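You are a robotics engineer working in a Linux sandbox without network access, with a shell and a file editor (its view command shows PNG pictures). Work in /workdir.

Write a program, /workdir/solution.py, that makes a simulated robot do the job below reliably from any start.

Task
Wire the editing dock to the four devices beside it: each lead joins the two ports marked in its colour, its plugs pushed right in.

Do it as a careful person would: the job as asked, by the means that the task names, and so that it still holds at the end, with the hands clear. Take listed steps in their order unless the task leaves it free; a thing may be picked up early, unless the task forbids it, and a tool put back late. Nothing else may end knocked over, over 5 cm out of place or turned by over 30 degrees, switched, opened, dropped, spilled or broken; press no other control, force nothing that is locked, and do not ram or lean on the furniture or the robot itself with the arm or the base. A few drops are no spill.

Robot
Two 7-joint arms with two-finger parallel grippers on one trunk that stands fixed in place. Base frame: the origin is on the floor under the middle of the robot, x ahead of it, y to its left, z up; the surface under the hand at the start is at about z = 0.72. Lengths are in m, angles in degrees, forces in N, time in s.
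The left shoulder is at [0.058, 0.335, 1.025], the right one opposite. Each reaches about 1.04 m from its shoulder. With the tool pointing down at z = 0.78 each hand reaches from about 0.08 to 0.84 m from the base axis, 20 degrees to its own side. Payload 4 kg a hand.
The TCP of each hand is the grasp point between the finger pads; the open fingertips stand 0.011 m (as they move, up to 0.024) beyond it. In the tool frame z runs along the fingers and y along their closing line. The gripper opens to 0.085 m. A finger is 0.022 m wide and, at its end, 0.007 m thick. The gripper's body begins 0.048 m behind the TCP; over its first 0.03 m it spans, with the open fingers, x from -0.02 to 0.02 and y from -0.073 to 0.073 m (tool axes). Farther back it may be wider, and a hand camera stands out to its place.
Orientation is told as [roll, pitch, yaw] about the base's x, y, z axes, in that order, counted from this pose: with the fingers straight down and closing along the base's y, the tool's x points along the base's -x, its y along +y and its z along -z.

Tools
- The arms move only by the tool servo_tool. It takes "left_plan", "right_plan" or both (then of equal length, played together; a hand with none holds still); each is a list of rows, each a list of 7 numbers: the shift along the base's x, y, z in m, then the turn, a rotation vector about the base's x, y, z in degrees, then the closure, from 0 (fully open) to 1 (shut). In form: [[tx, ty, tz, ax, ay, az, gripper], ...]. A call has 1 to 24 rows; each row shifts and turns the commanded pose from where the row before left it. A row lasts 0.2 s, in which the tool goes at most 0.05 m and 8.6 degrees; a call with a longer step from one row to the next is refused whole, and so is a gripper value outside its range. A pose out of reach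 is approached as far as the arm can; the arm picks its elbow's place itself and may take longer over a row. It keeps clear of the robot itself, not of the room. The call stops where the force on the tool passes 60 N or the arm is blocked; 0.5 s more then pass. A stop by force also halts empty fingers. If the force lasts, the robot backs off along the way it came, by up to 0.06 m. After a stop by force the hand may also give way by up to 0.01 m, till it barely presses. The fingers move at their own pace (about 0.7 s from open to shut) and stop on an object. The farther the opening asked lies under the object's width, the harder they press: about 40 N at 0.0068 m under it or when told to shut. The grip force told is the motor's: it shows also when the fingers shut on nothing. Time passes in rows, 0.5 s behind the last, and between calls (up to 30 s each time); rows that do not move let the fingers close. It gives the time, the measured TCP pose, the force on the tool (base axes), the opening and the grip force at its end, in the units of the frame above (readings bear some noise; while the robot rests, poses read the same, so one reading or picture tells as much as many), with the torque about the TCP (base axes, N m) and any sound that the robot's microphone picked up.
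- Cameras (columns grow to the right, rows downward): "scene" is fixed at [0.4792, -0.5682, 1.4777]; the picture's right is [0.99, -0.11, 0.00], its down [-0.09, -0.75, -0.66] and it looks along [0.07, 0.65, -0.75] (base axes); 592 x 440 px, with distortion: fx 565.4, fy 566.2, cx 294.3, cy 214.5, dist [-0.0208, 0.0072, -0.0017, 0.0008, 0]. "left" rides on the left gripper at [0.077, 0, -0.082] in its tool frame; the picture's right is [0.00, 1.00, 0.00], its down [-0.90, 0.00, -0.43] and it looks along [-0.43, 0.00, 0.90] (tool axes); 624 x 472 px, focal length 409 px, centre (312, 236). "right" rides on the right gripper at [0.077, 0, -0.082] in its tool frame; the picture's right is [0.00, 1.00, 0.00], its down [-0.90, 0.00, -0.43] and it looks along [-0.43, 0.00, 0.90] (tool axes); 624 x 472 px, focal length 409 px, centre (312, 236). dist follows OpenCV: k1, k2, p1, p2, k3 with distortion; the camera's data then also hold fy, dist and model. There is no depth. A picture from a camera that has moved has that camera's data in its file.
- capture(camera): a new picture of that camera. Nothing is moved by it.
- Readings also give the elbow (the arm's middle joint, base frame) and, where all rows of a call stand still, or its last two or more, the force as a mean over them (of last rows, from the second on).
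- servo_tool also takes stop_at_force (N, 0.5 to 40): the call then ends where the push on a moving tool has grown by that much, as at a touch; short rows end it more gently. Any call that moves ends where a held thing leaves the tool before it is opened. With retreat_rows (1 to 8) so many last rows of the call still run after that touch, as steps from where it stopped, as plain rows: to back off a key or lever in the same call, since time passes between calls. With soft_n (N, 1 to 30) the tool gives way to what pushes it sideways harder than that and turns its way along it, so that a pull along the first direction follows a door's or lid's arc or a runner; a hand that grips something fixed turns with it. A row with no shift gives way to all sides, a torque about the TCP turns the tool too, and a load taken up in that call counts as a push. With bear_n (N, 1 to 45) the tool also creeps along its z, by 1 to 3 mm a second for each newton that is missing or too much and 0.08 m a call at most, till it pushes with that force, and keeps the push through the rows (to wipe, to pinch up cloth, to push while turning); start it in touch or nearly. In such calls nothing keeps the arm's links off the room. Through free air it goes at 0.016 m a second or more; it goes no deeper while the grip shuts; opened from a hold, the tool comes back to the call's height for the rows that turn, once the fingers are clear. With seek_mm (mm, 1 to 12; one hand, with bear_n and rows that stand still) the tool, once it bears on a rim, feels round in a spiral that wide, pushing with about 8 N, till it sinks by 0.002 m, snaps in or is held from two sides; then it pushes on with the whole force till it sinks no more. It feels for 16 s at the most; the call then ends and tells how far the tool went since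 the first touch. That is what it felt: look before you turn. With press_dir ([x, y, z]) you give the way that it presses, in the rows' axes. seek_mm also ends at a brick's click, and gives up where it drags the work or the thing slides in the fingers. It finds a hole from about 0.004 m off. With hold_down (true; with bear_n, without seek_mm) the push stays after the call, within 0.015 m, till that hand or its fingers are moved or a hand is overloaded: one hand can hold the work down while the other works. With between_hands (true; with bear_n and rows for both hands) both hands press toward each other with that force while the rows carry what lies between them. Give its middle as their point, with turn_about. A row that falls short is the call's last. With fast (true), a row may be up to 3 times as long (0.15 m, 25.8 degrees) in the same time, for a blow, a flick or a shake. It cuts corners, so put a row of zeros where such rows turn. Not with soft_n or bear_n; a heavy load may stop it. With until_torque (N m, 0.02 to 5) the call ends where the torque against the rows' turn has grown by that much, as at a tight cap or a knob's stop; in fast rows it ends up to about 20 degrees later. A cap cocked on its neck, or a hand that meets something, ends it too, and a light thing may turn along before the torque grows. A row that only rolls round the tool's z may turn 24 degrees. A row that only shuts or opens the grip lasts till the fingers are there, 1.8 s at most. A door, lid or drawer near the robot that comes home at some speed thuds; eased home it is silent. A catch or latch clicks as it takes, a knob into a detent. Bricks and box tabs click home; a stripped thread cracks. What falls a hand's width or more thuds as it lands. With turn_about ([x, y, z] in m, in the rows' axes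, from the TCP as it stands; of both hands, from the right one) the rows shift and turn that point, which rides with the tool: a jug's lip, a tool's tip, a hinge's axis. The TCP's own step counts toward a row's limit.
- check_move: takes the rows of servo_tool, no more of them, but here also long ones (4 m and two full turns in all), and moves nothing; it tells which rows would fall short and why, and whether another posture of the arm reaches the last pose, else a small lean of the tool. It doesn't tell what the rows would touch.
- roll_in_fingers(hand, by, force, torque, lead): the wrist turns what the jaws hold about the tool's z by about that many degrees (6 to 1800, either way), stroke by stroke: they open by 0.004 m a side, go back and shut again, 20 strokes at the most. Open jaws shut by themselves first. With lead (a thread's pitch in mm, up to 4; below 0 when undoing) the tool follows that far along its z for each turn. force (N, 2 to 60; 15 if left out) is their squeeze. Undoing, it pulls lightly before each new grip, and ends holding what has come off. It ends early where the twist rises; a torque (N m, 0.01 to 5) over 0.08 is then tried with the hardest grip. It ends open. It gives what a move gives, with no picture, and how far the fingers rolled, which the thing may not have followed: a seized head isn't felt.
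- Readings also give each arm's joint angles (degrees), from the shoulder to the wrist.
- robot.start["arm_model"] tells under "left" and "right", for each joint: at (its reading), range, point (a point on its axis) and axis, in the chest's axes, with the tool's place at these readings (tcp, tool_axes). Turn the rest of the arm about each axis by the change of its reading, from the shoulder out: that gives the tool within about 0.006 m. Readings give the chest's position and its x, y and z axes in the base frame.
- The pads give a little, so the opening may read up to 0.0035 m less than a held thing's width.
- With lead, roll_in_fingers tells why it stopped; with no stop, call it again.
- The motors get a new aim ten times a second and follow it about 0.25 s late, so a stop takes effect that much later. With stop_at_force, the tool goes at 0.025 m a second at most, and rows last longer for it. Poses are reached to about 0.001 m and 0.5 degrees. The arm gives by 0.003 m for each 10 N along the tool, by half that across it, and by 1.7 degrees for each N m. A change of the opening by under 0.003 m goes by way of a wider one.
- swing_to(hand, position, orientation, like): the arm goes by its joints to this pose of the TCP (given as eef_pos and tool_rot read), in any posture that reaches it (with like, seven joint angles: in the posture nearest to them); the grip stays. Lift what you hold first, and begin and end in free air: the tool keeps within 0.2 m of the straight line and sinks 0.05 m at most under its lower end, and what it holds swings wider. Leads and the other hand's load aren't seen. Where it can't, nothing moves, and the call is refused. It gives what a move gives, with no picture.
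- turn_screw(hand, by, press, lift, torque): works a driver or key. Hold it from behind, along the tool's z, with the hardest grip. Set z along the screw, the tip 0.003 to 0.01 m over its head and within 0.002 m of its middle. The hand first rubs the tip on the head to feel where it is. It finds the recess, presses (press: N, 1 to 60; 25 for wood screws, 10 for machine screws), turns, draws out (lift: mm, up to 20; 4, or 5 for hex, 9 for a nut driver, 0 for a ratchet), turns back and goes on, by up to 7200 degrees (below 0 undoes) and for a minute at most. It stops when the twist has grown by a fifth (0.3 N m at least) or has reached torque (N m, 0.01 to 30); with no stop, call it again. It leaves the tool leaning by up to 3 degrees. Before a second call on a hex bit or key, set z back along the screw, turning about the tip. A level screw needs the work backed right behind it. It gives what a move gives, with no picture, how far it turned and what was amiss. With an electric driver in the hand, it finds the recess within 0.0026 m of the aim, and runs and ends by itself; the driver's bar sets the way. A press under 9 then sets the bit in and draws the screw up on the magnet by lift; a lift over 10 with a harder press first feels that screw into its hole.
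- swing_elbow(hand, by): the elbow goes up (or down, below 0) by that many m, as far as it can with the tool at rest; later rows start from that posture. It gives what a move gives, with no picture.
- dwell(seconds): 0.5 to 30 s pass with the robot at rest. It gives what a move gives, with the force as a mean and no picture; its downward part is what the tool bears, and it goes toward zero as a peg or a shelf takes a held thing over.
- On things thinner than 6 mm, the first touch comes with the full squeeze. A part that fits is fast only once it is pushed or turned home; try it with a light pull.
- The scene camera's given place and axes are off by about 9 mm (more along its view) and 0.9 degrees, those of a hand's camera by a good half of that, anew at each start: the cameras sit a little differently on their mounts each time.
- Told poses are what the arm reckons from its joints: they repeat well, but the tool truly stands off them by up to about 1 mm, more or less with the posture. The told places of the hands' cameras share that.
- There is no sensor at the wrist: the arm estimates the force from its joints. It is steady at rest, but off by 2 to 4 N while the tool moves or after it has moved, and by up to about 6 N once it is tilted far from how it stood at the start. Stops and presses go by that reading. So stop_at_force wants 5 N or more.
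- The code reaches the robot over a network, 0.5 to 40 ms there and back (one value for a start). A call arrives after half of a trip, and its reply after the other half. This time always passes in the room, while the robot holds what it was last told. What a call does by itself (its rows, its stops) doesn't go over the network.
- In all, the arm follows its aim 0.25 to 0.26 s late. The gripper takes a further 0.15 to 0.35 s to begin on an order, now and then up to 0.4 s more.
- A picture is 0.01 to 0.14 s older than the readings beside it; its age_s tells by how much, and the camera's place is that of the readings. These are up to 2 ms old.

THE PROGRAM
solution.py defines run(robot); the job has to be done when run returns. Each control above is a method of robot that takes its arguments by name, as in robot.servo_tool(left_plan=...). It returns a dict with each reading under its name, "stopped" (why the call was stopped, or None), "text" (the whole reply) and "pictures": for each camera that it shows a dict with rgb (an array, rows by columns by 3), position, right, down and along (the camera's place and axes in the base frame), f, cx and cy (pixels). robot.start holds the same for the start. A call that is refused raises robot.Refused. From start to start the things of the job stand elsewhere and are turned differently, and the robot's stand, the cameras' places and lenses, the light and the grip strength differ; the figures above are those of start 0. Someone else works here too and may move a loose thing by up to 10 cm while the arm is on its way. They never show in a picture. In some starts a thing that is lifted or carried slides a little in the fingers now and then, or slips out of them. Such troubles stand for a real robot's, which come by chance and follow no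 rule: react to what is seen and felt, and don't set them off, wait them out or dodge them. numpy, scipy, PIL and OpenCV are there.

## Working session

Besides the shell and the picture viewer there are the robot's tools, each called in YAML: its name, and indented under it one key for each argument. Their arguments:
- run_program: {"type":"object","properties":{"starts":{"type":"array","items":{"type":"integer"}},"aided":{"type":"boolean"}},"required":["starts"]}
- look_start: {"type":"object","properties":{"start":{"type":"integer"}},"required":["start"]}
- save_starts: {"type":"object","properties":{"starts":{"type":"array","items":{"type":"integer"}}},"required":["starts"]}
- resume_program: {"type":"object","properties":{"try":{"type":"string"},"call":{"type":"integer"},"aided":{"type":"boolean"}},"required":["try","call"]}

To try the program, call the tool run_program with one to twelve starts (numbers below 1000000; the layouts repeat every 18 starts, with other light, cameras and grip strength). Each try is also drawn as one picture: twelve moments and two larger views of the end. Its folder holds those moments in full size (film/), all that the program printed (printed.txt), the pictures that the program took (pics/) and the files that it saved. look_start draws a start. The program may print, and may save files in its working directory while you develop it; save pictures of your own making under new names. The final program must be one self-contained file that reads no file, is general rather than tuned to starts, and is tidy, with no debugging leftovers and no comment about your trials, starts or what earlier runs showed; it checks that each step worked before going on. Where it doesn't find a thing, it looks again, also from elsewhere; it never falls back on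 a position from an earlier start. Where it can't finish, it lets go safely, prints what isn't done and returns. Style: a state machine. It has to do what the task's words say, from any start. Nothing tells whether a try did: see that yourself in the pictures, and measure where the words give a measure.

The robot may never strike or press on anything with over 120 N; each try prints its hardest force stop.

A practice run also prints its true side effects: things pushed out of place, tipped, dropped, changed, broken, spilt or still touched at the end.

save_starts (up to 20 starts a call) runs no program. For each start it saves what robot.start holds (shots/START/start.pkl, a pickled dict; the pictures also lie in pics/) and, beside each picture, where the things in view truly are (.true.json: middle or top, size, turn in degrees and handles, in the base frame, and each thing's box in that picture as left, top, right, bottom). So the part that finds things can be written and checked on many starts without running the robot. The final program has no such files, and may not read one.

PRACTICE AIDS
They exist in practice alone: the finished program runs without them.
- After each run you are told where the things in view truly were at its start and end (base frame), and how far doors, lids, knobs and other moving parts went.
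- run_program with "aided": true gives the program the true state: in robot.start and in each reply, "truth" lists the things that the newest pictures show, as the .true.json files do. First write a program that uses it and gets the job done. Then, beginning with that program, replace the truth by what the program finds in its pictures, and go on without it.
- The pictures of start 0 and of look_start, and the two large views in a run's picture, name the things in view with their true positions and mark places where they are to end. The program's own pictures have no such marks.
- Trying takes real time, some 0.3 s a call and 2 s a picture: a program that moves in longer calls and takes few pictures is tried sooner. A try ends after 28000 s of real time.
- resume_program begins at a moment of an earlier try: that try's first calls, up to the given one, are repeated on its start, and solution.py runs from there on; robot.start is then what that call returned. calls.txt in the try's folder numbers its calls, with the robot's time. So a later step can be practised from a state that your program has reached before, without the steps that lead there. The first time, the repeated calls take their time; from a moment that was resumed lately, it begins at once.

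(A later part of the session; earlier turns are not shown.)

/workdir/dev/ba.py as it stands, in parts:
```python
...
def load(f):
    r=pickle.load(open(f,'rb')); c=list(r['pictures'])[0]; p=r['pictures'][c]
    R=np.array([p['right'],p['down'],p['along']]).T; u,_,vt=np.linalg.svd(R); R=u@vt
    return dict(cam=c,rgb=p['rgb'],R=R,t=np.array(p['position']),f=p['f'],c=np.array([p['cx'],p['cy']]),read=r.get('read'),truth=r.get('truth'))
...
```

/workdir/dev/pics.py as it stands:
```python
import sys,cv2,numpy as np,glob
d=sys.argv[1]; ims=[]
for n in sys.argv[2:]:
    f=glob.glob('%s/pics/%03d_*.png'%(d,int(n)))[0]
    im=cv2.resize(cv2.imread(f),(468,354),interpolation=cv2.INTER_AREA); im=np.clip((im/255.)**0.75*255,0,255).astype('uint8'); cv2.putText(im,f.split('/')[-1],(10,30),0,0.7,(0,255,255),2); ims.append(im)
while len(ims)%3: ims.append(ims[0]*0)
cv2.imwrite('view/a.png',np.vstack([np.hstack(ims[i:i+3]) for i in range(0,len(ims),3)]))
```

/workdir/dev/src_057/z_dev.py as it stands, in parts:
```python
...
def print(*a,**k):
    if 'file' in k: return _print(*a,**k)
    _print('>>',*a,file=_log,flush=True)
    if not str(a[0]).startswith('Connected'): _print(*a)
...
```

```bash
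cd /workdir && python dev/pics.py runs/059_start9020 357 362 366 371; ls runs/059_start9020/pics | head -8; python - <<'E'
import json,glob,pickle,numpy as np
for d in sorted(glob.glob('runs/059_*')):
    f=sorted(glob.glob(d+'/pics/*scene.json'))
    if f:
        j=json.load(open(f[0])); print(d, np.round(j['position'],3))
for d in sorted(glob.glob('shots/*'),key=lambda s:int(s.split('/')[1])):
    s=pickle.load(open(d+'/start.pkl','rb'))
    print(d,int(d.split('/')[1])%18,np.round(s['pictures']['scene']['position'],3),np.round(s['right_elbow'],3),np.round(s['chest position'],3))
E
```

```text
000_left.json
000_left.png
000_right.json
000_right.png
000_scene.json
000_scene.png
012_left.json
012_left.png
runs/059_start9012 [ 0.069 -0.724  1.186]
runs/059_start9013 [0.243 0.017 1.692]
runs/059_start9014 [ 0.423 -0.59   1.537]
runs/059_start9015 [0.595 0.729 1.382]
runs/059_start9016 [ 0.201 -0.82   1.088]
runs/059_start9017 [0.48  0.452 1.543]
runs/059_start9018 [0.453 0.581 1.517]
runs/059_start9019 [-0.238  0.731  1.344]
runs/059_start9020 [ 0.146 -0.635  1.356]
runs/059_start9021 [ 0.462 -0.034  1.73 ]
runs/059_start9022 [ 0.227 -0.682  1.162]
runs/059_start9023 [ 0.708 -0.167  1.478]
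shots/0 0 [ 0.479 -0.568  1.478] [ 0.234 -0.412  1.399] [ 0.    -0.     1.025]
shots/1 1 [0.332 0.081 1.692] [ 0.168 -0.212  1.414] [-0.     0.     1.025]
shots/2 2 [ 0.247 -0.681  1.368] [ 0.175 -0.383  1.426] [-0.     0.     1.025]
shots/3 3 [ 0.166 -0.664  1.131] [ 0.261 -0.422  1.383] [0.    0.    1.025]
shots/4 4 [ 0.451 -0.135  1.722] [ 0.257 -0.422  1.385] [0.    0.    1.025]
shots/5 5 [-0.128  0.634  1.512] [ 0.168 -0.215  1.415] [-0.    -0.     1.025]
shots/6 6 [ 0.461 -0.534  1.559] [ 0.195 -0.349  1.423] [-0.    -0.     1.025]
shots/7 7 [0.124 0.621 1.311] [ 0.247 -0.436  1.386] [0.    0.    1.025]
shots/8 8 [ 0.232 -0.682  1.337] [ 0.264 -0.38   1.39 ] [ 0.    -0.     1.025]
shots/9 9 [ 0.447 -0.13   1.732] [ 0.244 -0.459  1.381] [-0.    -0.     1.025]
shots/10 10 [0.071 0.671 1.104] [ 0.264 -0.421  1.382] [-0.    -0.     1.025]
shots/11 11 [ 0.484 -0.642  1.482] [ 0.255 -0.401  1.391] [-0.     0.     1.025]
shots/12 12 [ 0.549 -0.754  1.428] [ 0.239 -0.438  1.39 ] [0.    0.    1.025]
shots/13 13 [ 0.505 -0.078  1.735] [ 0.175 -0.364  1.428] [0.    0.    1.025]
shots/14 14 [ 0.489 -0.752  1.385] [ 0.25  -0.384  1.396] [-0.    -0.     1.025]
shots/15 15 [0.456 0.209 1.727] [ 0.273 -0.348  1.387] [0.    0.    1.025]
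shots/16 16 [ 0.164 -0.713  1.326] [ 0.267 -0.393  1.386] [0.    0.    1.025]
shots/17 17 [0.31  0.698 1.124] [ 0.261 -0.397  1.389] [ 0.    -0.     1.025]
```

View /workdir/view/a.png

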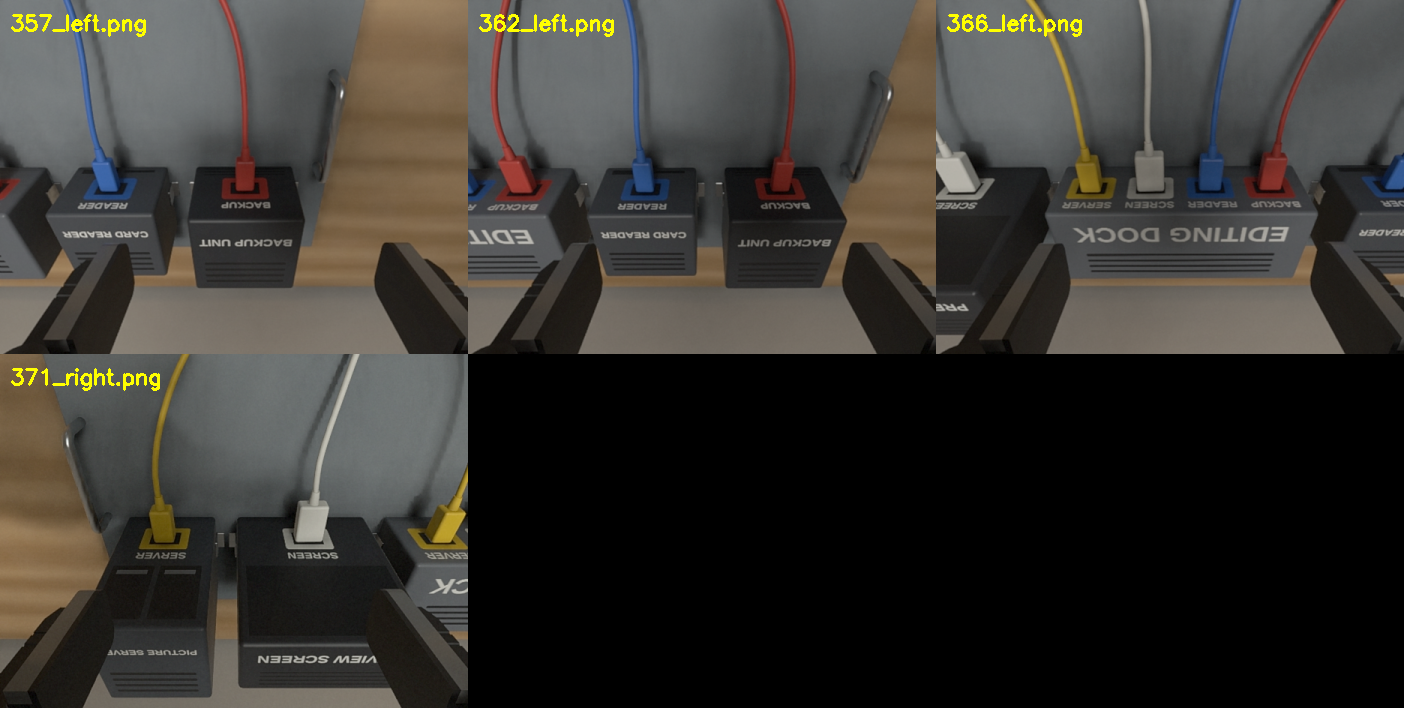

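```bash
cd /workdir && cat > dev/ends.py <<'E'
import sys,cv2,numpy as np,glob
rows=[]
for d in sys.argv[1:]:
    fs=sorted(f for f in glob.glob(d+'/pics/*.png') if 'scene' not in f)[-3:]
    ims=[]
    for f in fs:
        im=cv2.imread(f)[170:300,60:564]
        im=np.clip((im/255.)**0.7*255,0,255).astype('uint8'); cv2.putText(im,d[-5:],(4,16),0,0.5,(0,255,255),1); ims.append(im)
    rows.append(np.hstack(ims))
cv2.imwrite('view/ends.png',np.vstack(rows))
E
python dev/ends.py runs/059_start90{12,13,14,15,16,17,18,19,21,22,23}
```

```text
(no output)
```

View /workdir/view/ends.png

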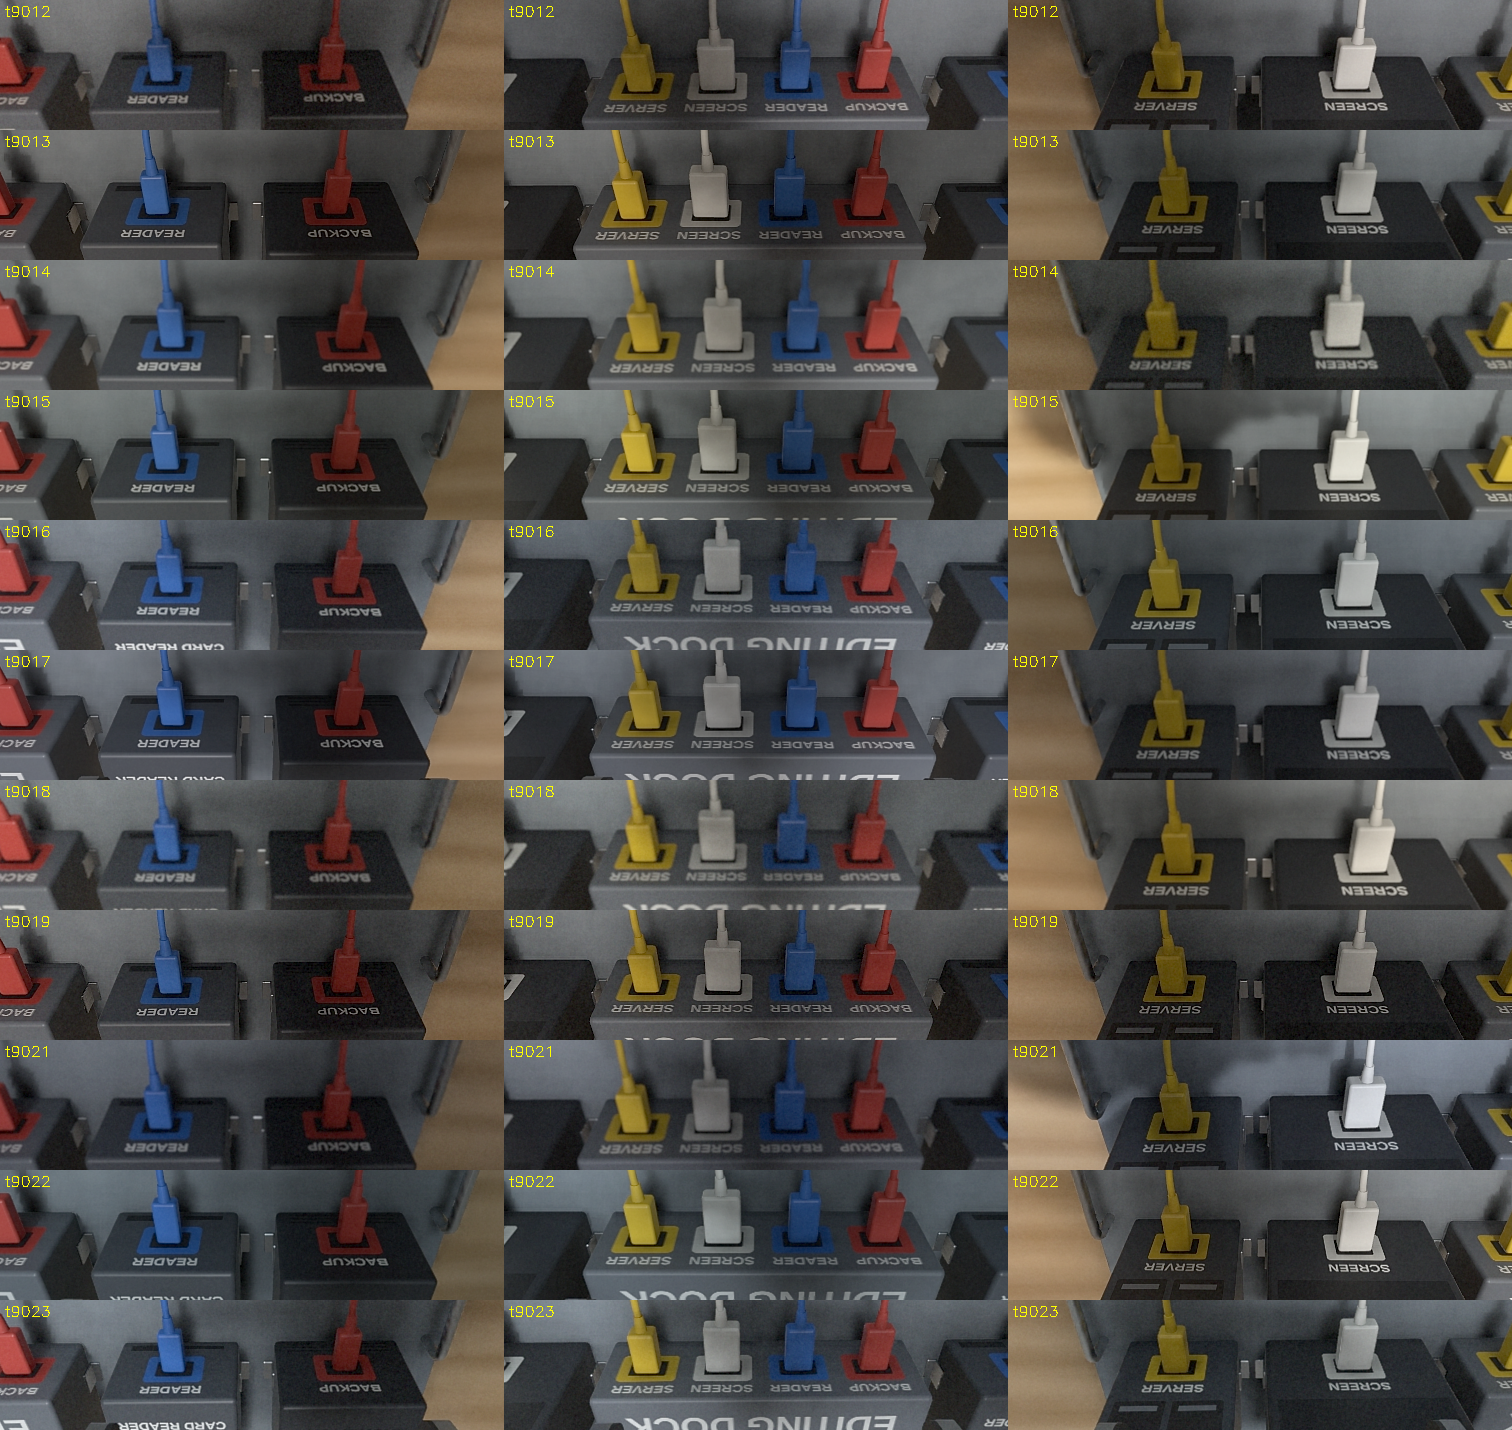

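run_program:
  starts: [20004,20005,20006,20007,20008,20009,31105,31109,47312,58230,611111,777777]
  aided: false

```text
start 20004: the program ran to its end; ended at 467 s after 332 calls; force stops 0; side effects: none; picture: runs/060_start20004/film.png
truly, at the start (base frame, m): red lead middle [0.627, -0.002, 0.733]; red plug middle [0.636, -0.222, 0.736], turned -178.0 degrees; red plug middle [0.618, 0.216, 0.735], turned 2.0 degrees; blue lead middle [0.555, -0.005, 0.733]; blue plug middle [0.564, -0.225, 0.736], turned -178.0 degrees; blue plug middle [0.546, 0.213, 0.735], turned 2.0 degrees; white lead middle [0.666, -0.062, 0.734]; white plug middle [0.657, 0.157, 0.736], turned 2.0 degrees; white plug middle [0.674, -0.28, 0.736], turned -178.0 degrees; yellow lead middle [0.594, -0.065, 0.734]; yellow plug middle [0.585, 0.158, 0.737], turned 2.0 degrees; yellow plug middle [0.603, -0.287, 0.737], turned -178.0 degrees; dock board middle [0.67, -0.031, 0.788], turned -88.0 degrees
truly, at the end (base frame, m): red lead middle [0.581, 0.14, 0.745]; red plug middle [0.692, 0.04, 0.763], turned -88.0 degrees; red plug middle [0.683, 0.244, 0.761], turned -88.0 degrees; blue lead middle [0.579, 0.065, 0.746]; blue plug middle [0.694, -0.007, 0.763], turned -88.0 degrees; blue plug middle [0.688, 0.137, 0.762], turned -88.0 degrees; white lead middle [0.585, -0.127, 0.745]; white plug middle [0.695, -0.054, 0.763], turned -88.0 degrees; white plug middle [0.701, -0.202, 0.763], turned -87.0 degrees; yellow lead middle [0.597, -0.209, 0.747]; yellow plug middle [0.701, -0.101, 0.763], turned -88.0 degrees; yellow plug middle [0.709, -0.313, 0.763], turned -88.0 degrees
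Connected: picture server.
Connected: dock (yellow).
Connected: preview screen.
Connected: dock (white).
Connected: dock (red).
Connected: dock (blue).
Connected: card reader.
Connected: backup unit.
All four leads are connected.

start 20005: the program ran to its end; ended at 473 s after 337 calls; force stops 0; side effects: none; picture: runs/060_start20005/film.png
truly, at the start (base frame, m): red lead middle [0.644, 0.058, 0.733]; red plug middle [0.635, -0.162, 0.736], turned 178.0 degrees; red plug middle [0.654, 0.276, 0.735], turned -2.0 degrees; blue lead middle [0.573, 0.061, 0.733]; blue plug middle [0.563, -0.159, 0.736], turned 178.0 degrees; blue plug middle [0.582, 0.279, 0.735], turned -2.0 degrees; white lead middle [0.678, -0.004, 0.734]; white plug middle [0.687, 0.214, 0.736], turned -2.0 degrees; white plug middle [0.669, -0.222, 0.736], turned 178.0 degrees; yellow lead middle [0.606, -0.001, 0.734]; yellow plug middle [0.615, 0.221, 0.737], turned -2.0 degrees; yellow plug middle [0.597, -0.223, 0.737], turned 178.0 degrees; dock board middle [0.685, 0.026, 0.788], turned -92.0 degrees
truly, at the end (base frame, m): red lead middle [0.61, 0.204, 0.746]; red plug middle [0.713, 0.095, 0.763], turned -92.0 degrees; red plug middle [0.721, 0.299, 0.762], turned -92.0 degrees; blue lead middle [0.602, 0.129, 0.746]; blue plug middle [0.711, 0.048, 0.763], turned -92.0 degrees; blue plug middle [0.716, 0.192, 0.762], turned -93.0 degrees; white lead middle [0.593, -0.062, 0.746]; white plug middle [0.708, 0.001, 0.763], turned -93.0 degrees; white plug middle [0.701, -0.147, 0.763], turned -92.0 degrees; yellow lead middle [0.597, -0.145, 0.747]; yellow plug middle [0.71, -0.046, 0.763], turned -92.0 degrees; yellow plug middle [0.701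, -0.258, 0.763], turned -92.0 degrees
Connected: picture server.
Connected: dock (yellow).
Connected: preview screen.
Connected: dock (white).
Connected: dock (red).
Connected: dock (blue).
Connected: card reader.
Connected: backup unit.
All four leads are connected.

start 20006: the program ran to its end; ended at 468 s after 331 calls; force stops 0; side effects: none; picture: runs/060_start20006/film.png
truly, at the start (base frame, m): red lead middle [0.631, -0.015, 0.733]; red plug middle [0.636, -0.235, 0.736], turned -179.0 degrees; red plug middle [0.626, 0.203, 0.735], turned 1.0 degrees; blue lead middle [0.559, -0.016, 0.733]; blue plug middle [0.564, -0.237, 0.736], turned -179.0 degrees; blue plug middle [0.554, 0.202, 0.735], turned 1.0 degrees; white lead middle [0.668, -0.075, 0.734]; white plug middle [0.663, 0.143, 0.736], turned 1.0 degrees; white plug middle [0.673, -0.293, 0.736], turned -179.0 degrees; yellow lead middle [0.596, -0.077, 0.734]; yellow plug middle [0.591, 0.146, 0.737], turned 1.0 degrees; yellow plug middle [0.601, -0.299, 0.737], turned -179.0 degrees; dock board middle [0.674, -0.045, 0.788], turned -89.0 degrees
truly, at the end (base frame, m): red lead middle [0.588, 0.129, 0.746]; red plug middle [0.696, 0.026, 0.763], turned -89.0 degrees; red plug middle [0.692, 0.231, 0.763], turned -89.0 degrees; blue lead middle [0.583, 0.054, 0.746]; blue plug middle [0.698, -0.021, 0.763], turned -89.0 degrees; blue plug middle [0.694, 0.123, 0.763], turned -89.0 degrees; white lead middle [0.587, -0.139, 0.745]; white plug middle [0.698, -0.068, 0.763], turned -89.0 degrees; white plug middle [0.701, -0.216, 0.763], turned -89.0 degrees; yellow lead middle [0.597, -0.221, 0.747]; yellow plug middle [0.703, -0.115, 0.763], turned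 -89.0 degrees; yellow plug middle [0.707, -0.327, 0.763], turned -89.0 degrees
Connected: picture server.
Connected: dock (yellow).
Connected: preview screen.
Connected: dock (white).
Connected: dock (red).
Connected: dock (blue).
Connected: card reader.
Connected: backup unit.
All four leads are connected.

start 20007: the program ran to its end; ended at 459 s after 328 calls; force stops 0; side effects: none; picture: runs/060_start20007/film.png
truly, at the start (base frame, m): red lead middle [0.64, 0.004, 0.733]; red plug middle [0.639, -0.216, 0.736], turned 179.0 degrees; red plug middle [0.643, 0.223, 0.735], turned -1.0 degrees; blue lead middle [0.569, 0.005, 0.733]; blue plug middle [0.567, -0.215, 0.736], turned 179.0 degrees; blue plug middle [0.571, 0.223, 0.735], turned -1.0 degrees; white lead middle [0.676, -0.057, 0.734]; white plug middle [0.678, 0.162, 0.736], turned -1.0 degrees; white plug middle [0.674, -0.275, 0.736], turned 179.0 degrees; yellow lead middle [0.604, -0.056, 0.734]; yellow plug middle [0.606, 0.166, 0.737], turned -1.0 degrees; yellow plug middle [0.602, -0.279, 0.737], turned 179.0 degrees; dock board middle [0.682, -0.027, 0.788], turned -91.0 degrees
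truly, at the end (base frame, m): red lead middle [0.602, 0.149, 0.745]; red plug middle [0.707, 0.043, 0.763], turned -91.0 degrees; red plug middle [0.709, 0.248, 0.762], turned -91.0 degrees; blue lead middle [0.595, 0.075, 0.746]; blue plug middle [0.707, -0.004, 0.763], turned -91.0 degrees; blue plug middle [0.708, 0.141, 0.763], turned -91.0 degrees; white lead middle [0.592, -0.118, 0.745]; white plug middle [0.705, -0.051, 0.763], turned -91.0 degrees; white plug middle [0.704, -0.199, 0.763], turned -90.0 degrees; yellow lead middle [0.6, -0.201, 0.746]; yellow plug middle [0.709, -0.098, 0.763], turned -90.0 degrees; yellow plug middle [0.707, -0.31, 0.763], turned -91.0 degrees
Connected: picture server.
Connected: dock (yellow).
Connected: preview screen.
Connected: dock (white).
Connected: dock (red).
Connected: dock (blue).
Connected: card reader.
Connected: backup unit.
All four leads are connected.

start 20008: the program ran to its end; ended at 483 s after 333 calls; force stops 0; side effects: none; picture: runs/060_start20008/film.png
truly, at the start (base frame, m): red lead middle [0.634, 0.057, 0.733]; red plug middle [0.64, -0.164, 0.736], turned -178.0 degrees; red plug middle [0.629, 0.275, 0.735], turned 1.0 degrees; blue lead middle [0.562, 0.055, 0.733]; blue plug middle [0.568, -0.165, 0.736], turned -178.0 degrees; blue plug middle [0.557, 0.273, 0.735], turned 1.0 degrees; white lead middle [0.672, -0.003, 0.734]; white plug middle [0.666, 0.215, 0.736], turned 2.0 degrees; white plug middle [0.678, -0.222, 0.736], turned -179.0 degrees; yellow lead middle [0.6, -0.005, 0.734]; yellow plug middle [0.594, 0.217, 0.737], turned 2.0 degrees; yellow plug middle [0.606, -0.228, 0.737], turned -178.0 degrees; dock board middle [0.677,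 0.027, 0.788], turned -89.0 degrees
truly, at the end (base frame, m): red lead middle [0.59, 0.2, 0.746]; red plug middle [0.7, 0.098, 0.763], turned -88.0 degrees; red plug middle [0.694, 0.302, 0.763], turned -89.0 degrees; blue lead middle [0.587, 0.125, 0.747]; blue plug middle [0.701, 0.051, 0.763], turned -89.0 degrees; blue plug middle [0.697, 0.195, 0.763], turned -89.0 degrees; white lead middle [0.591, -0.067, 0.745]; white plug middle [0.701, 0.004, 0.763], turned -89.0 degrees; white plug middle [0.705, -0.144, 0.763], turned -88.0 degrees; yellow lead middle [0.601, -0.15, 0.747]; yellow plug middle [0.706, -0.043, 0.763], turned -88.0 degrees; yellow plug middle [0.712, -0.255, 0.763], turned -88.0 degrees
Connected: picture server.
Connected: dock (yellow).
Connected: preview screen.
Connected: dock (white).
Connected: dock (red).
Connected: dock (blue).
Connected: card reader.
Connected: backup unit.
All four leads are connected.

start 20009: the program ran to its end; ended at 472 s after 330 calls; force stops 0; side effects: none; picture: runs/060_start20009/film.png
truly, at the start (base frame, m): red lead middle [0.622, -0.016, 0.733]; red plug middle [0.622, -0.237, 0.736], turned 180.0 degrees; red plug middle [0.623, 0.202, 0.735], turned 0.0 degrees; blue lead middle [0.55, -0.016, 0.733]; blue plug middle [0.55, -0.236, 0.736], turned 180.0 degrees; blue plug middle [0.551, 0.202, 0.735], turned 0.0 degrees; white lead middle [0.658, -0.077, 0.734]; white plug middle [0.658, 0.141, 0.736], turned 0.0 degrees; white plug middle [0.658, -0.296, 0.736], turned 180.0 degrees; yellow lead middle [0.586, -0.077, 0.734]; yellow plug middle [0.586, 0.145, 0.737], turned 0.0 degrees; yellow plug middle [0.586, -0.299, 0.737], turned 180.0 degrees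; dock board middle [0.664, -0.047, 0.788], turned -90.0 degrees
truly, at the end (base frame, m): red lead middle [0.582, 0.128, 0.745]; red plug middle [0.689, 0.023, 0.763], turned -90.0 degrees; red plug middle [0.689, 0.228, 0.762], turned -90.0 degrees; blue lead middle [0.577, 0.053, 0.746]; blue plug middle [0.689, -0.024, 0.763], turned -90.0 degrees; blue plug middle [0.689, 0.121, 0.763], turned -90.0 degrees; white lead middle [0.575, -0.138, 0.745]; white plug middle [0.688, -0.071, 0.763], turned -90.0 degrees; white plug middle [0.688, -0.219, 0.762], turned -89.0 degrees; yellow lead middle [0.584, -0.222, 0.747]; yellow plug middle [0.692, -0.117, 0.763], turned -90.0 degrees; yellow plug middle [0.692, -0.33, 0.763], turned -90.0 degrees
Connected: picture server.
Connected: dock (yellow).
Connected: preview screen.
Connected: dock (white).
Connected: dock (red).
Connected: dock (blue).
Connected: card reader.
Connected: backup unit.
All four leads are connected.

start 31105: the program ran to its end; ended at 422 s after 308 calls; force stops 0; side effects: none; picture: runs/060_start31105/film.png
truly, at the start (base frame, m): red lead middle [0.409, 0.47, 0.733]; red plug middle [0.567, 0.316, 0.736], turned -134.0 degrees; red plug middle [0.253, 0.622, 0.735], turned 46.0 degrees; blue lead middle [0.359, 0.418, 0.733]; blue plug middle [0.517, 0.265, 0.736], turned -134.0 degrees; blue plug middle [0.202, 0.57, 0.735], turned 46.0 degrees; white lead middle [0.478, 0.453, 0.734]; white plug middle [0.321, 0.605, 0.736], turned 46.0 degrees; white plug middle [0.635, 0.301, 0.736], turned -134.0 degrees; yellow lead middle [0.428, 0.402, 0.734]; yellow plug middle [0.268, 0.557, 0.737], turned 46.0 degrees; yellow plug middle [0.588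, 0.247, 0.737], turned -134.0 degrees; dock board middle [0.461, 0.478, 0.788], turned -44.0 degrees
truly, at the end (base frame, m): red lead middle [0.278, 0.541, 0.746]; red plug middle [0.427, 0.545, 0.763], turned -44.0 degrees; red plug middle [0.28, 0.687, 0.763], turned -44.0 degrees; blue lead middle [0.328, 0.485, 0.747]; blue plug middle [0.461, 0.512, 0.763], turned -44.0 degrees; blue plug middle [0.357, 0.613, 0.763], turned -44.0 degrees; white lead middle [0.464, 0.351, 0.745]; white plug middle [0.494, 0.479, 0.763], turned -44.0 degrees; white plug middle [0.601, 0.375, 0.763], turned -44.0 degrees; yellow lead middle [0.53, 0.299, 0.747]; yellow plug middle [0.53, 0.449, 0.763], turned -44.0 degrees; yellow plug middle [0.683, 0.301, 0.763], turned -44.0 degrees; dock board middle [0.461, 0.479, 0.788], turned -44.0 degrees
Connected: picture server.
Connected: dock (yellow).
Connected: preview screen.
Connected: dock (white).
Connected: dock (red).
Connected: dock (blue).
Connected: card reader.
Connected: backup unit.
All four leads are connected.

start 31109: the program ran to its end; ended at 427 s after 310 calls; force stops 0; side effects: none; picture: runs/060_start31109/film.png
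truly, at the start (base frame, m): red lead middle [0.427, 0.453, 0.733]; red plug middle [0.584, 0.298, 0.736], turned -135.0 degrees; red plug middle [0.273, 0.607, 0.735], turned 45.0 degrees; blue lead middle [0.377, 0.402, 0.733]; blue plug middle [0.533, 0.247, 0.736], turned -135.0 degrees; blue plug middle [0.222, 0.556, 0.735], turned 45.0 degrees; white lead middle [0.496, 0.436, 0.734]; white plug middle [0.341, 0.59, 0.736], turned 45.0 degrees; white plug middle [0.651, 0.282, 0.736], turned -135.0 degrees; yellow lead middle [0.445, 0.385, 0.734]; yellow plug middle [0.287, 0.542, 0.737], turned 45.0 degrees; yellow plug middle [0.603, 0.228, 0.737], turned -135.0 degrees; dock board middle [0.479, 0.461, 0.788], turned -45.0 degrees
truly, at the end (base frame, m): red lead middle [0.297, 0.526, 0.745]; red plug middle [0.446, 0.528, 0.763], turned -45.0 degrees; red plug middle [0.301, 0.672, 0.762], turned -45.0 degrees; blue lead middle [0.346, 0.47, 0.746]; blue plug middle [0.48, 0.495, 0.763], turned -45.0 degrees; blue plug middle [0.377, 0.597, 0.762], turned -45.0 degrees; white lead middle [0.481, 0.334, 0.745]; white plug middle [0.512, 0.461, 0.762], turned -45.0 degrees; white plug middle [0.618, 0.357, 0.763], turned -45.0 degrees; yellow lead middle [0.546, 0.281, 0.747]; yellow plug middle [0.549, 0.431, 0.763], turned -45.0 degrees; yellow plug middle [0.699, 0.281, 0.763], turned -45.0 degrees; dock board middle [0.479, 0.461, 0.788], turned -45.0 degrees
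Connected: picture server.
Connected: dock (yellow).
Connected: preview screen.
Connected: dock (white).
Connected: dock (red).
Connected: dock (blue).
Connected: card reader.
Connected: backup unit.
All four leads are connected.

start 47312: the program ran to its end; ended at 467 s after 333 calls; force stops 0; side effects: none; picture: runs/060_start47312/film.png
truly, at the start (base frame, m): red lead middle [0.631, -0.015, 0.733]; red plug middle [0.636, -0.235, 0.736], turned -179.0 degrees; red plug middle [0.626, 0.203, 0.735], turned 1.0 degrees; blue lead middle [0.559, -0.016, 0.733]; blue plug middle [0.564, -0.237, 0.736], turned -179.0 degrees; blue plug middle [0.554, 0.202, 0.735], turned 1.0 degrees; white lead middle [0.668, -0.075, 0.734]; white plug middle [0.663, 0.143, 0.736], turned 1.0 degrees; white plug middle [0.673, -0.293, 0.736], turned -179.0 degrees; yellow lead middle [0.596, -0.077, 0.734]; yellow plug middle [0.591, 0.146, 0.737], turned 1.0 degrees; yellow plug middle [0.601, -0.299, 0.737], turned -179.0 degrees; dock board middle [0.674, -0.045, 0.788], turned -89.0 degrees
truly, at the end (base frame, m): red lead middle [0.587, 0.128, 0.745]; red plug middle [0.696, 0.026, 0.763], turned -89.0 degrees; red plug middle [0.692, 0.23, 0.762], turned -89.0 degrees; blue lead middle [0.583, 0.054, 0.747]; blue plug middle [0.698, -0.021, 0.763], turned -89.0 degrees; blue plug middle [0.694, 0.123, 0.763], turned -89.0 degrees; white lead middle [0.587, -0.139, 0.745]; white plug middle [0.698, -0.068, 0.763], turned -89.0 degrees; white plug middle [0.701, -0.216, 0.763], turned -88.0 degrees; yellow lead middle [0.597, -0.221, 0.747]; yellow plug middle [0.703, -0.115, 0.763], turned -89.0 degrees; yellow plug middle [0.707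, -0.327, 0.763], turned -89.0 degrees
Connected: picture server.
Connected: dock (yellow).
Connected: preview screen.
Connected: dock (white).
Connected: dock (red).
Connected: dock (blue).
Connected: card reader.
Connected: backup unit.
All four leads are connected.

start 58230: the program ran to its end; ended at 471 s after 333 calls; force stops 0; side effects: none; picture: runs/060_start58230/film.png
truly, at the start (base frame, m): red lead middle [0.64, 0.059, 0.733]; red plug middle [0.652, -0.162, 0.736], turned -177.0 degrees; red plug middle [0.628, 0.277, 0.735], turned 3.0 degrees; blue lead middle [0.568, 0.055, 0.733]; blue plug middle [0.58, -0.165, 0.736], turned -177.0 degrees; blue plug middle [0.556, 0.273, 0.735], turned 3.0 degrees; white lead middle [0.679, 0.0, 0.734]; white plug middle [0.667, 0.218, 0.736], turned 3.0 degrees; white plug middle [0.691, -0.219, 0.736], turned -177.0 degrees; yellow lead middle [0.607, -0.004, 0.734]; yellow plug middle [0.595, 0.218, 0.737], turned 3.0 degrees; yellow plug middle [0.62, -0.226, 0.737], turned -177.0 degrees; dock board middle [0.684, 0.03, 0.788], turned -87.0 degrees
truly, at the end (base frame, m): red lead middle [0.592, 0.2, 0.745]; red plug middle [0.704, 0.102, 0.762], turned -87.0 degrees; blue lead middle [0.591, 0.125, 0.747]; blue plug middle [0.707, 0.054, 0.763], turned -87.0 degrees; blue plug middle [0.699, 0.199, 0.763], turned -87.0 degrees; white lead middle [0.6, -0.067, 0.745]; white plug middle [0.708, 0.008, 0.763], turned -87.0 degrees; white plug middle [0.716, -0.141, 0.763], turned -87.0 degrees; yellow lead middle [0.613, -0.149, 0.747]; yellow plug middle [0.715, -0.039, 0.763], turned -87.0 degrees; yellow plug middle [0.727, -0.251, 0.763], turned -87.0 degrees
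Connected: picture server.
Connected: dock (yellow).
Connected: preview screen.
Connected: dock (white).
Connected: dock (red).
Connected: dock (blue).
Connected: card reader.
Connected: backup unit.
All four leads are connected.

start 611111: the program ran to its end; ended at 480 s after 334 calls; force stops 0; side effects: none; picture: runs/060_start611111/film.png
truly, at the start (base frame, m): red lead middle [0.622, -0.016, 0.733]; red plug middle [0.622, -0.237, 0.736], turned 180.0 degrees; red plug middle [0.623, 0.202, 0.735], turned 0.0 degrees; blue lead middle [0.55, -0.016, 0.733]; blue plug middle [0.55, -0.236, 0.736], turned 180.0 degrees; blue plug middle [0.551, 0.202, 0.735], turned 0.0 degrees; white lead middle [0.658, -0.077, 0.734]; white plug middle [0.658, 0.141, 0.736], turned 0.0 degrees; white plug middle [0.658, -0.296, 0.736], turned 180.0 degrees; yellow lead middle [0.586, -0.077, 0.734]; yellow plug middle [0.586, 0.145, 0.737], turned 0.0 degrees; yellow plug middle [0.586, -0.299, 0.737], turned 180.0 degrees; dock board middle [0.664, -0.047, 0.788], turned -90.0 degrees
truly, at the end (base frame, m): red lead middle [0.582, 0.128, 0.745]; red plug middle [0.689, 0.023, 0.763], turned -90.0 degrees; red plug middle [0.689, 0.228, 0.762], turned -90.0 degrees; blue lead middle [0.577, 0.053, 0.746]; blue plug middle [0.689, -0.024, 0.763], turned -90.0 degrees; blue plug middle [0.689, 0.121, 0.763], turned -90.0 degrees; white lead middle [0.575, -0.138, 0.745]; white plug middle [0.688, -0.071, 0.763], turned -90.0 degrees; white plug middle [0.688, -0.219, 0.763], turned -90.0 degrees; yellow lead middle [0.584, -0.222, 0.747]; yellow plug middle [0.692, -0.117, 0.763], turned -90.0 degrees; yellow plug middle [0.692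, -0.33, 0.763], turned -90.0 degrees
Connected: picture server.
Connected: dock (yellow).
Connected: preview screen.
Connected: dock (white).
Connected: dock (red).
Connected: dock (blue).
Connected: card reader.
Connected: backup unit.
All four leads are connected.

start 777777: the program ran to its end; ended at 461 s after 330 calls; force stops 0; side effects: none; picture: runs/060_start777777/film.png
truly, at the start (base frame, m): red lead middle [0.648, 0.085, 0.733]; red plug middle [0.629, -0.134, 0.736], turned 175.0 degrees; red plug middle [0.668, 0.303, 0.735], turned -5.0 degrees; blue lead middle [0.577, 0.092, 0.733]; blue plug middle [0.557, -0.128, 0.736], turned 175.0 degrees; blue plug middle [0.596, 0.309, 0.735], turned -5.0 degrees; white lead middle [0.679, 0.021, 0.734]; white plug middle [0.698, 0.239, 0.736], turned -5.0 degrees; white plug middle [0.659, -0.196, 0.736], turned 175.0 degrees; yellow lead middle [0.607, 0.028, 0.734]; yellow plug middle [0.627, 0.25, 0.737], turned -5.0 degrees; yellow plug middle [0.587, -0.194, 0.737], turned 175.0 degrees
truly, at the end (base frame, m): red lead middle [0.621, 0.233, 0.745]; red plug middle [0.718, 0.119, 0.763], turned -95.0 degrees; red plug middle [0.736, 0.322, 0.762], turned -95.0 degrees; blue lead middle [0.609, 0.159, 0.746]; blue plug middle [0.714, 0.072, 0.763], turned -95.0 degrees; blue plug middle [0.727, 0.216, 0.762], turned -95.0 degrees; white lead middle [0.591, -0.032, 0.745]; white plug middle [0.709, 0.025, 0.763], turned -95.0 degrees; white plug middle [0.695, -0.122, 0.763], turned -95.0 degrees; yellow lead middle [0.591, -0.116, 0.747]; yellow plug middle [0.708, -0.022, 0.763], turned -95.0 degrees; yellow plug middle [0.689, -0.233, 0.763], turned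 -95.0 degrees
Connected: picture server.
Connected: dock (yellow).
Connected: preview screen.
Connected: dock (white).
Connected: dock (red).
Connected: dock (blue).
Connected: card reader.
Connected: backup unit.
All four leads are connected.
```

```bash
cd /workdir && sed -i 's/d\[-5:\]/d.split("start")[1]/' dev/ends.py && python dev/ends.py runs/060_start* && python - <<'E'
import glob,json,cv2,numpy as np
ims=[]
for d in sorted(glob.glob('runs/059_*')+glob.glob('runs/060_*')):
    calls=[l.split()[3] for l in open(d+'/calls.txt') if len(l.split())>3]
    js=[json.load(open(f)) for f in sorted(glob.glob(d+'/pics/*.json')) if 'scene' not in f and 'true' not in f]
    z=[j['position'][2] for j in js[2:]]
    low=sum(v<0.935 for v in z)
    cam=json.load(open(d+'/pics/000_scene.json'))['position']
    print(d,len(calls),'captures',calls.count('capture'),'close-ups',low,'scene cam',np.round(cam,2))
    im=cv2.resize(cv2.imread(sorted(glob.glob(d+'/film/*.png'))[-1]),(240,178),interpolation=cv2.INTER_AREA)
    cv2.putText(im,d.split('start')[1],(4,16),0,0.5,(0,255,255),1); ims.append(im)
cv2.imwrite('view/last.png',np.vstack([np.hstack(ims[i:i+6]) for i in range(0,24,6)]))
E
cmp solution.py runs/060_start777777/solution.py && echo "solution.py is the tested file"; grep -nE "open\(|pickle|imread|imwrite|truth|import os|sleep" solution.py
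```

```text
runs/059_start9012 336 captures 64 close-ups 34 scene cam [ 0.07 -0.72  1.19]
runs/059_start9013 336 captures 64 close-ups 34 scene cam [0.24 0.02 1.69]
runs/059_start9014 336 captures 64 close-ups 34 scene cam [ 0.42 -0.59  1.54]
runs/059_start9015 341 captures 64 close-ups 34 scene cam [0.6  0.73 1.38]
runs/059_start9016 338 captures 64 close-ups 34 scene cam [ 0.2  -0.82  1.09]
runs/059_start9017 334 captures 64 close-ups 34 scene cam [0.48 0.45 1.54]
runs/059_start9018 324 captures 64 close-ups 34 scene cam [0.45 0.58 1.52]
runs/059_start9019 307 captures 57 close-ups 31 scene cam [-0.24  0.73  1.34]
runs/059_start9020 331 captures 64 close-ups 34 scene cam [ 0.15 -0.63  1.36]
runs/059_start9021 333 captures 64 close-ups 34 scene cam [ 0.46 -0.03  1.73]
runs/059_start9022 337 captures 64 close-ups 34 scene cam [ 0.23 -0.68  1.16]
runs/059_start9023 304 captures 57 close-ups 31 scene cam [ 0.71 -0.17  1.48]
runs/060_start20004 332 captures 64 close-ups 34 scene cam [ 0.47 -0.64  1.46]
runs/060_start20005 337 captures 64 close-ups 34 scene cam [0.41 0.57 1.52]
runs/060_start20006 331 captures 64 close-ups 34 scene cam [ 0.44 -0.73  1.35]
runs/060_start20007 328 captures 64 close-ups 34 scene cam [ 0.51 -0.65  1.46]
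runs/060_start20008 333 captures 64 close-ups 34 scene cam [0.2  0.76 1.04]
runs/060_start20009 330 captures 64 close-ups 34 scene cam [ 0.41 -0.12  1.72]
runs/060_start31105 308 captures 57 close-ups 31 scene cam [ 0.54 -0.18  1.5 ]
runs/060_start31109 310 captures 57 close-ups 31 scene cam [ 0.57 -0.11  1.56]
runs/060_start47312 333 captures 64 close-ups 34 scene cam [ 0.39 -0.1   1.72]
runs/060_start58230 333 captures 64 close-ups 34 scene cam [ 0.26 -0.64  1.31]
runs/060_start611111 334 captures 64 close-ups 34 scene cam [ 0.12 -0.55  1.43]
runs/060_start777777 330 captures 64 close-ups 34 scene cam [0.23 0.68 1.35]
solution.py is the tested file
```

View /workdir/view/ends.png

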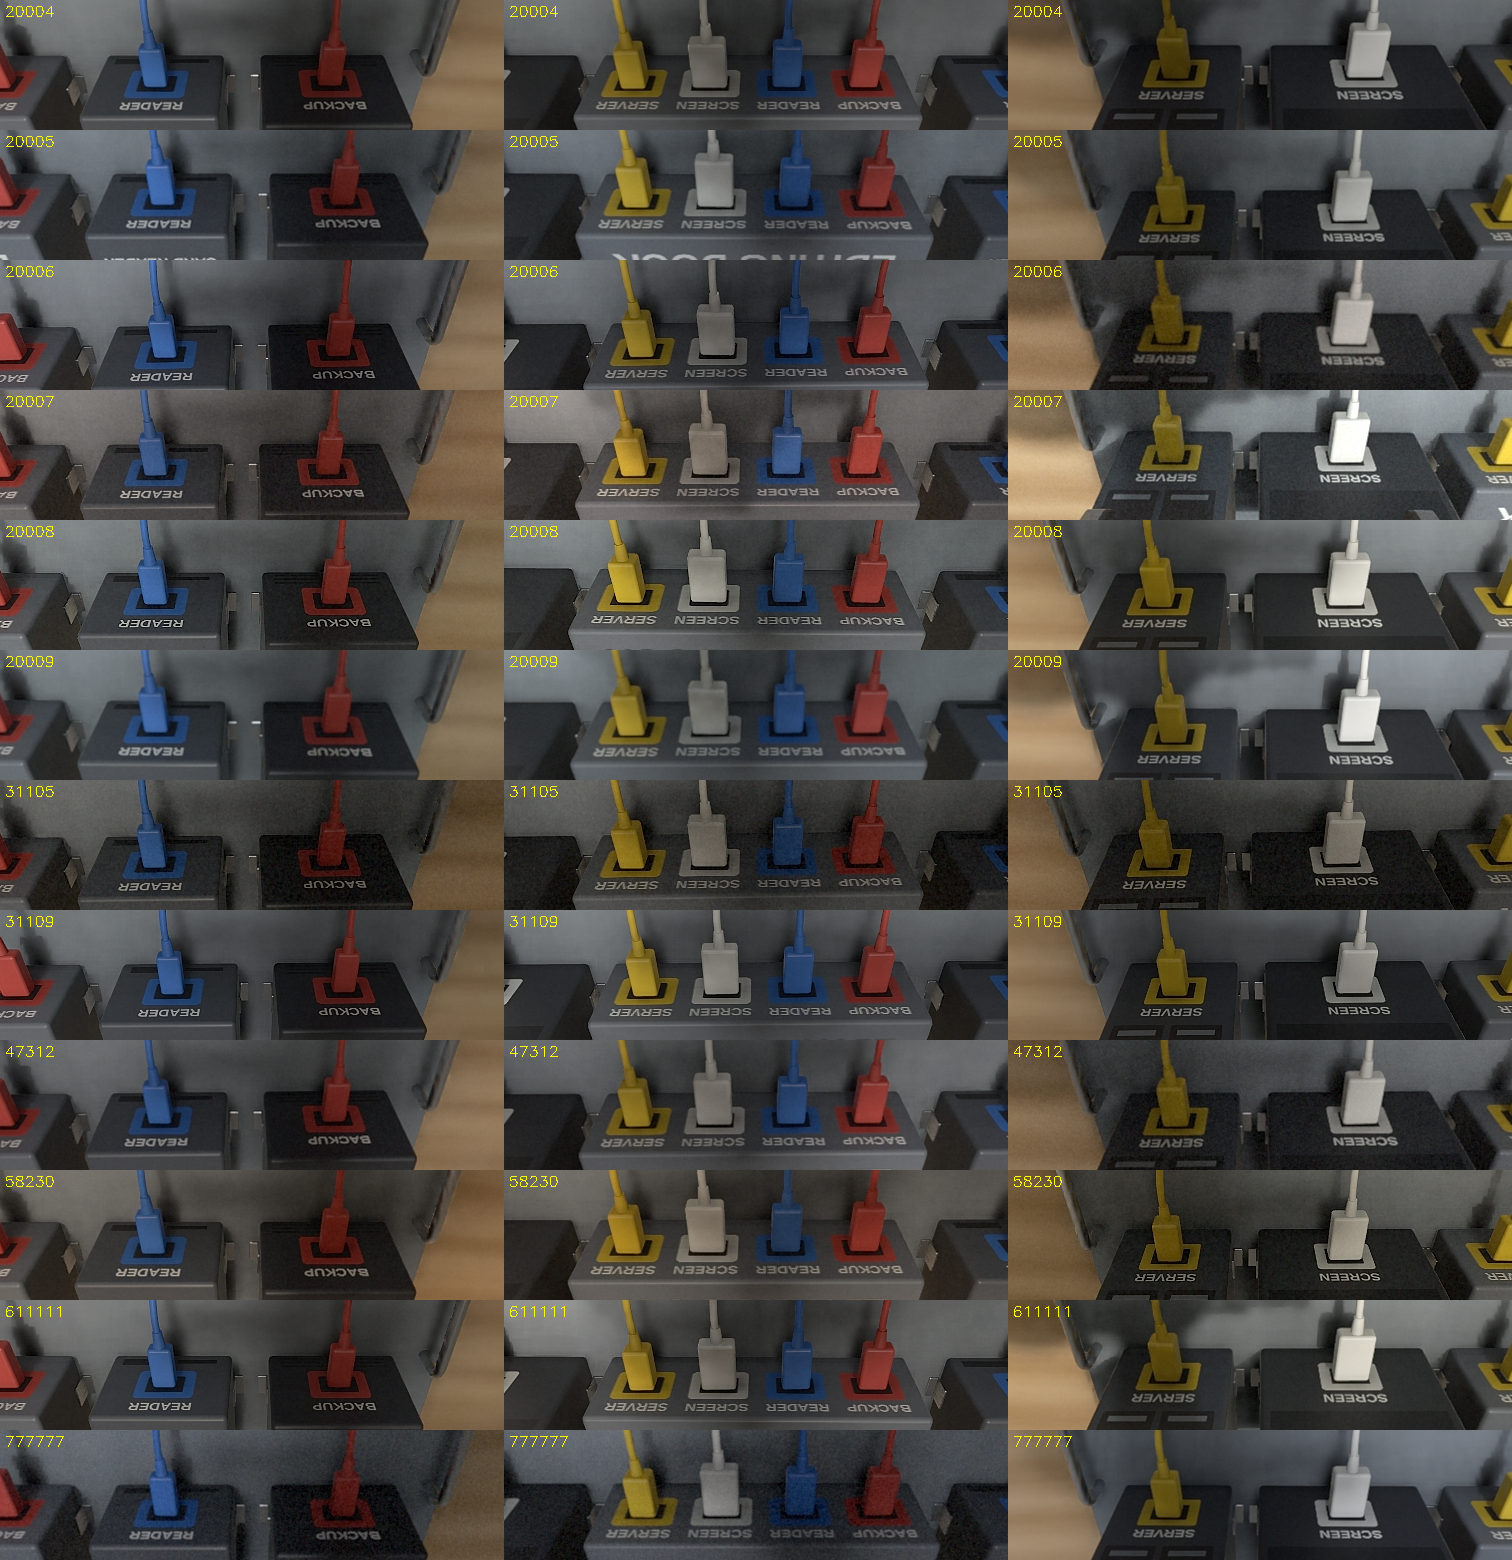

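View /workdir/view/last.png

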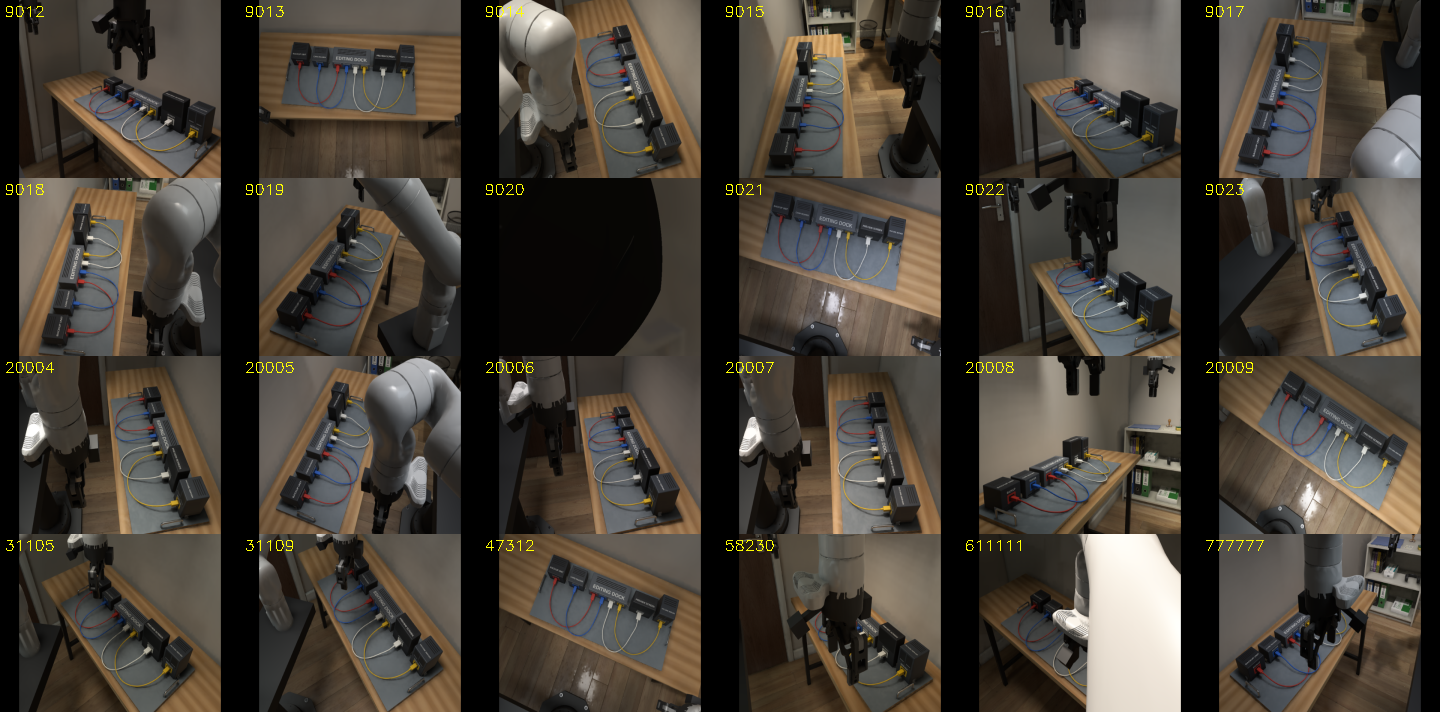

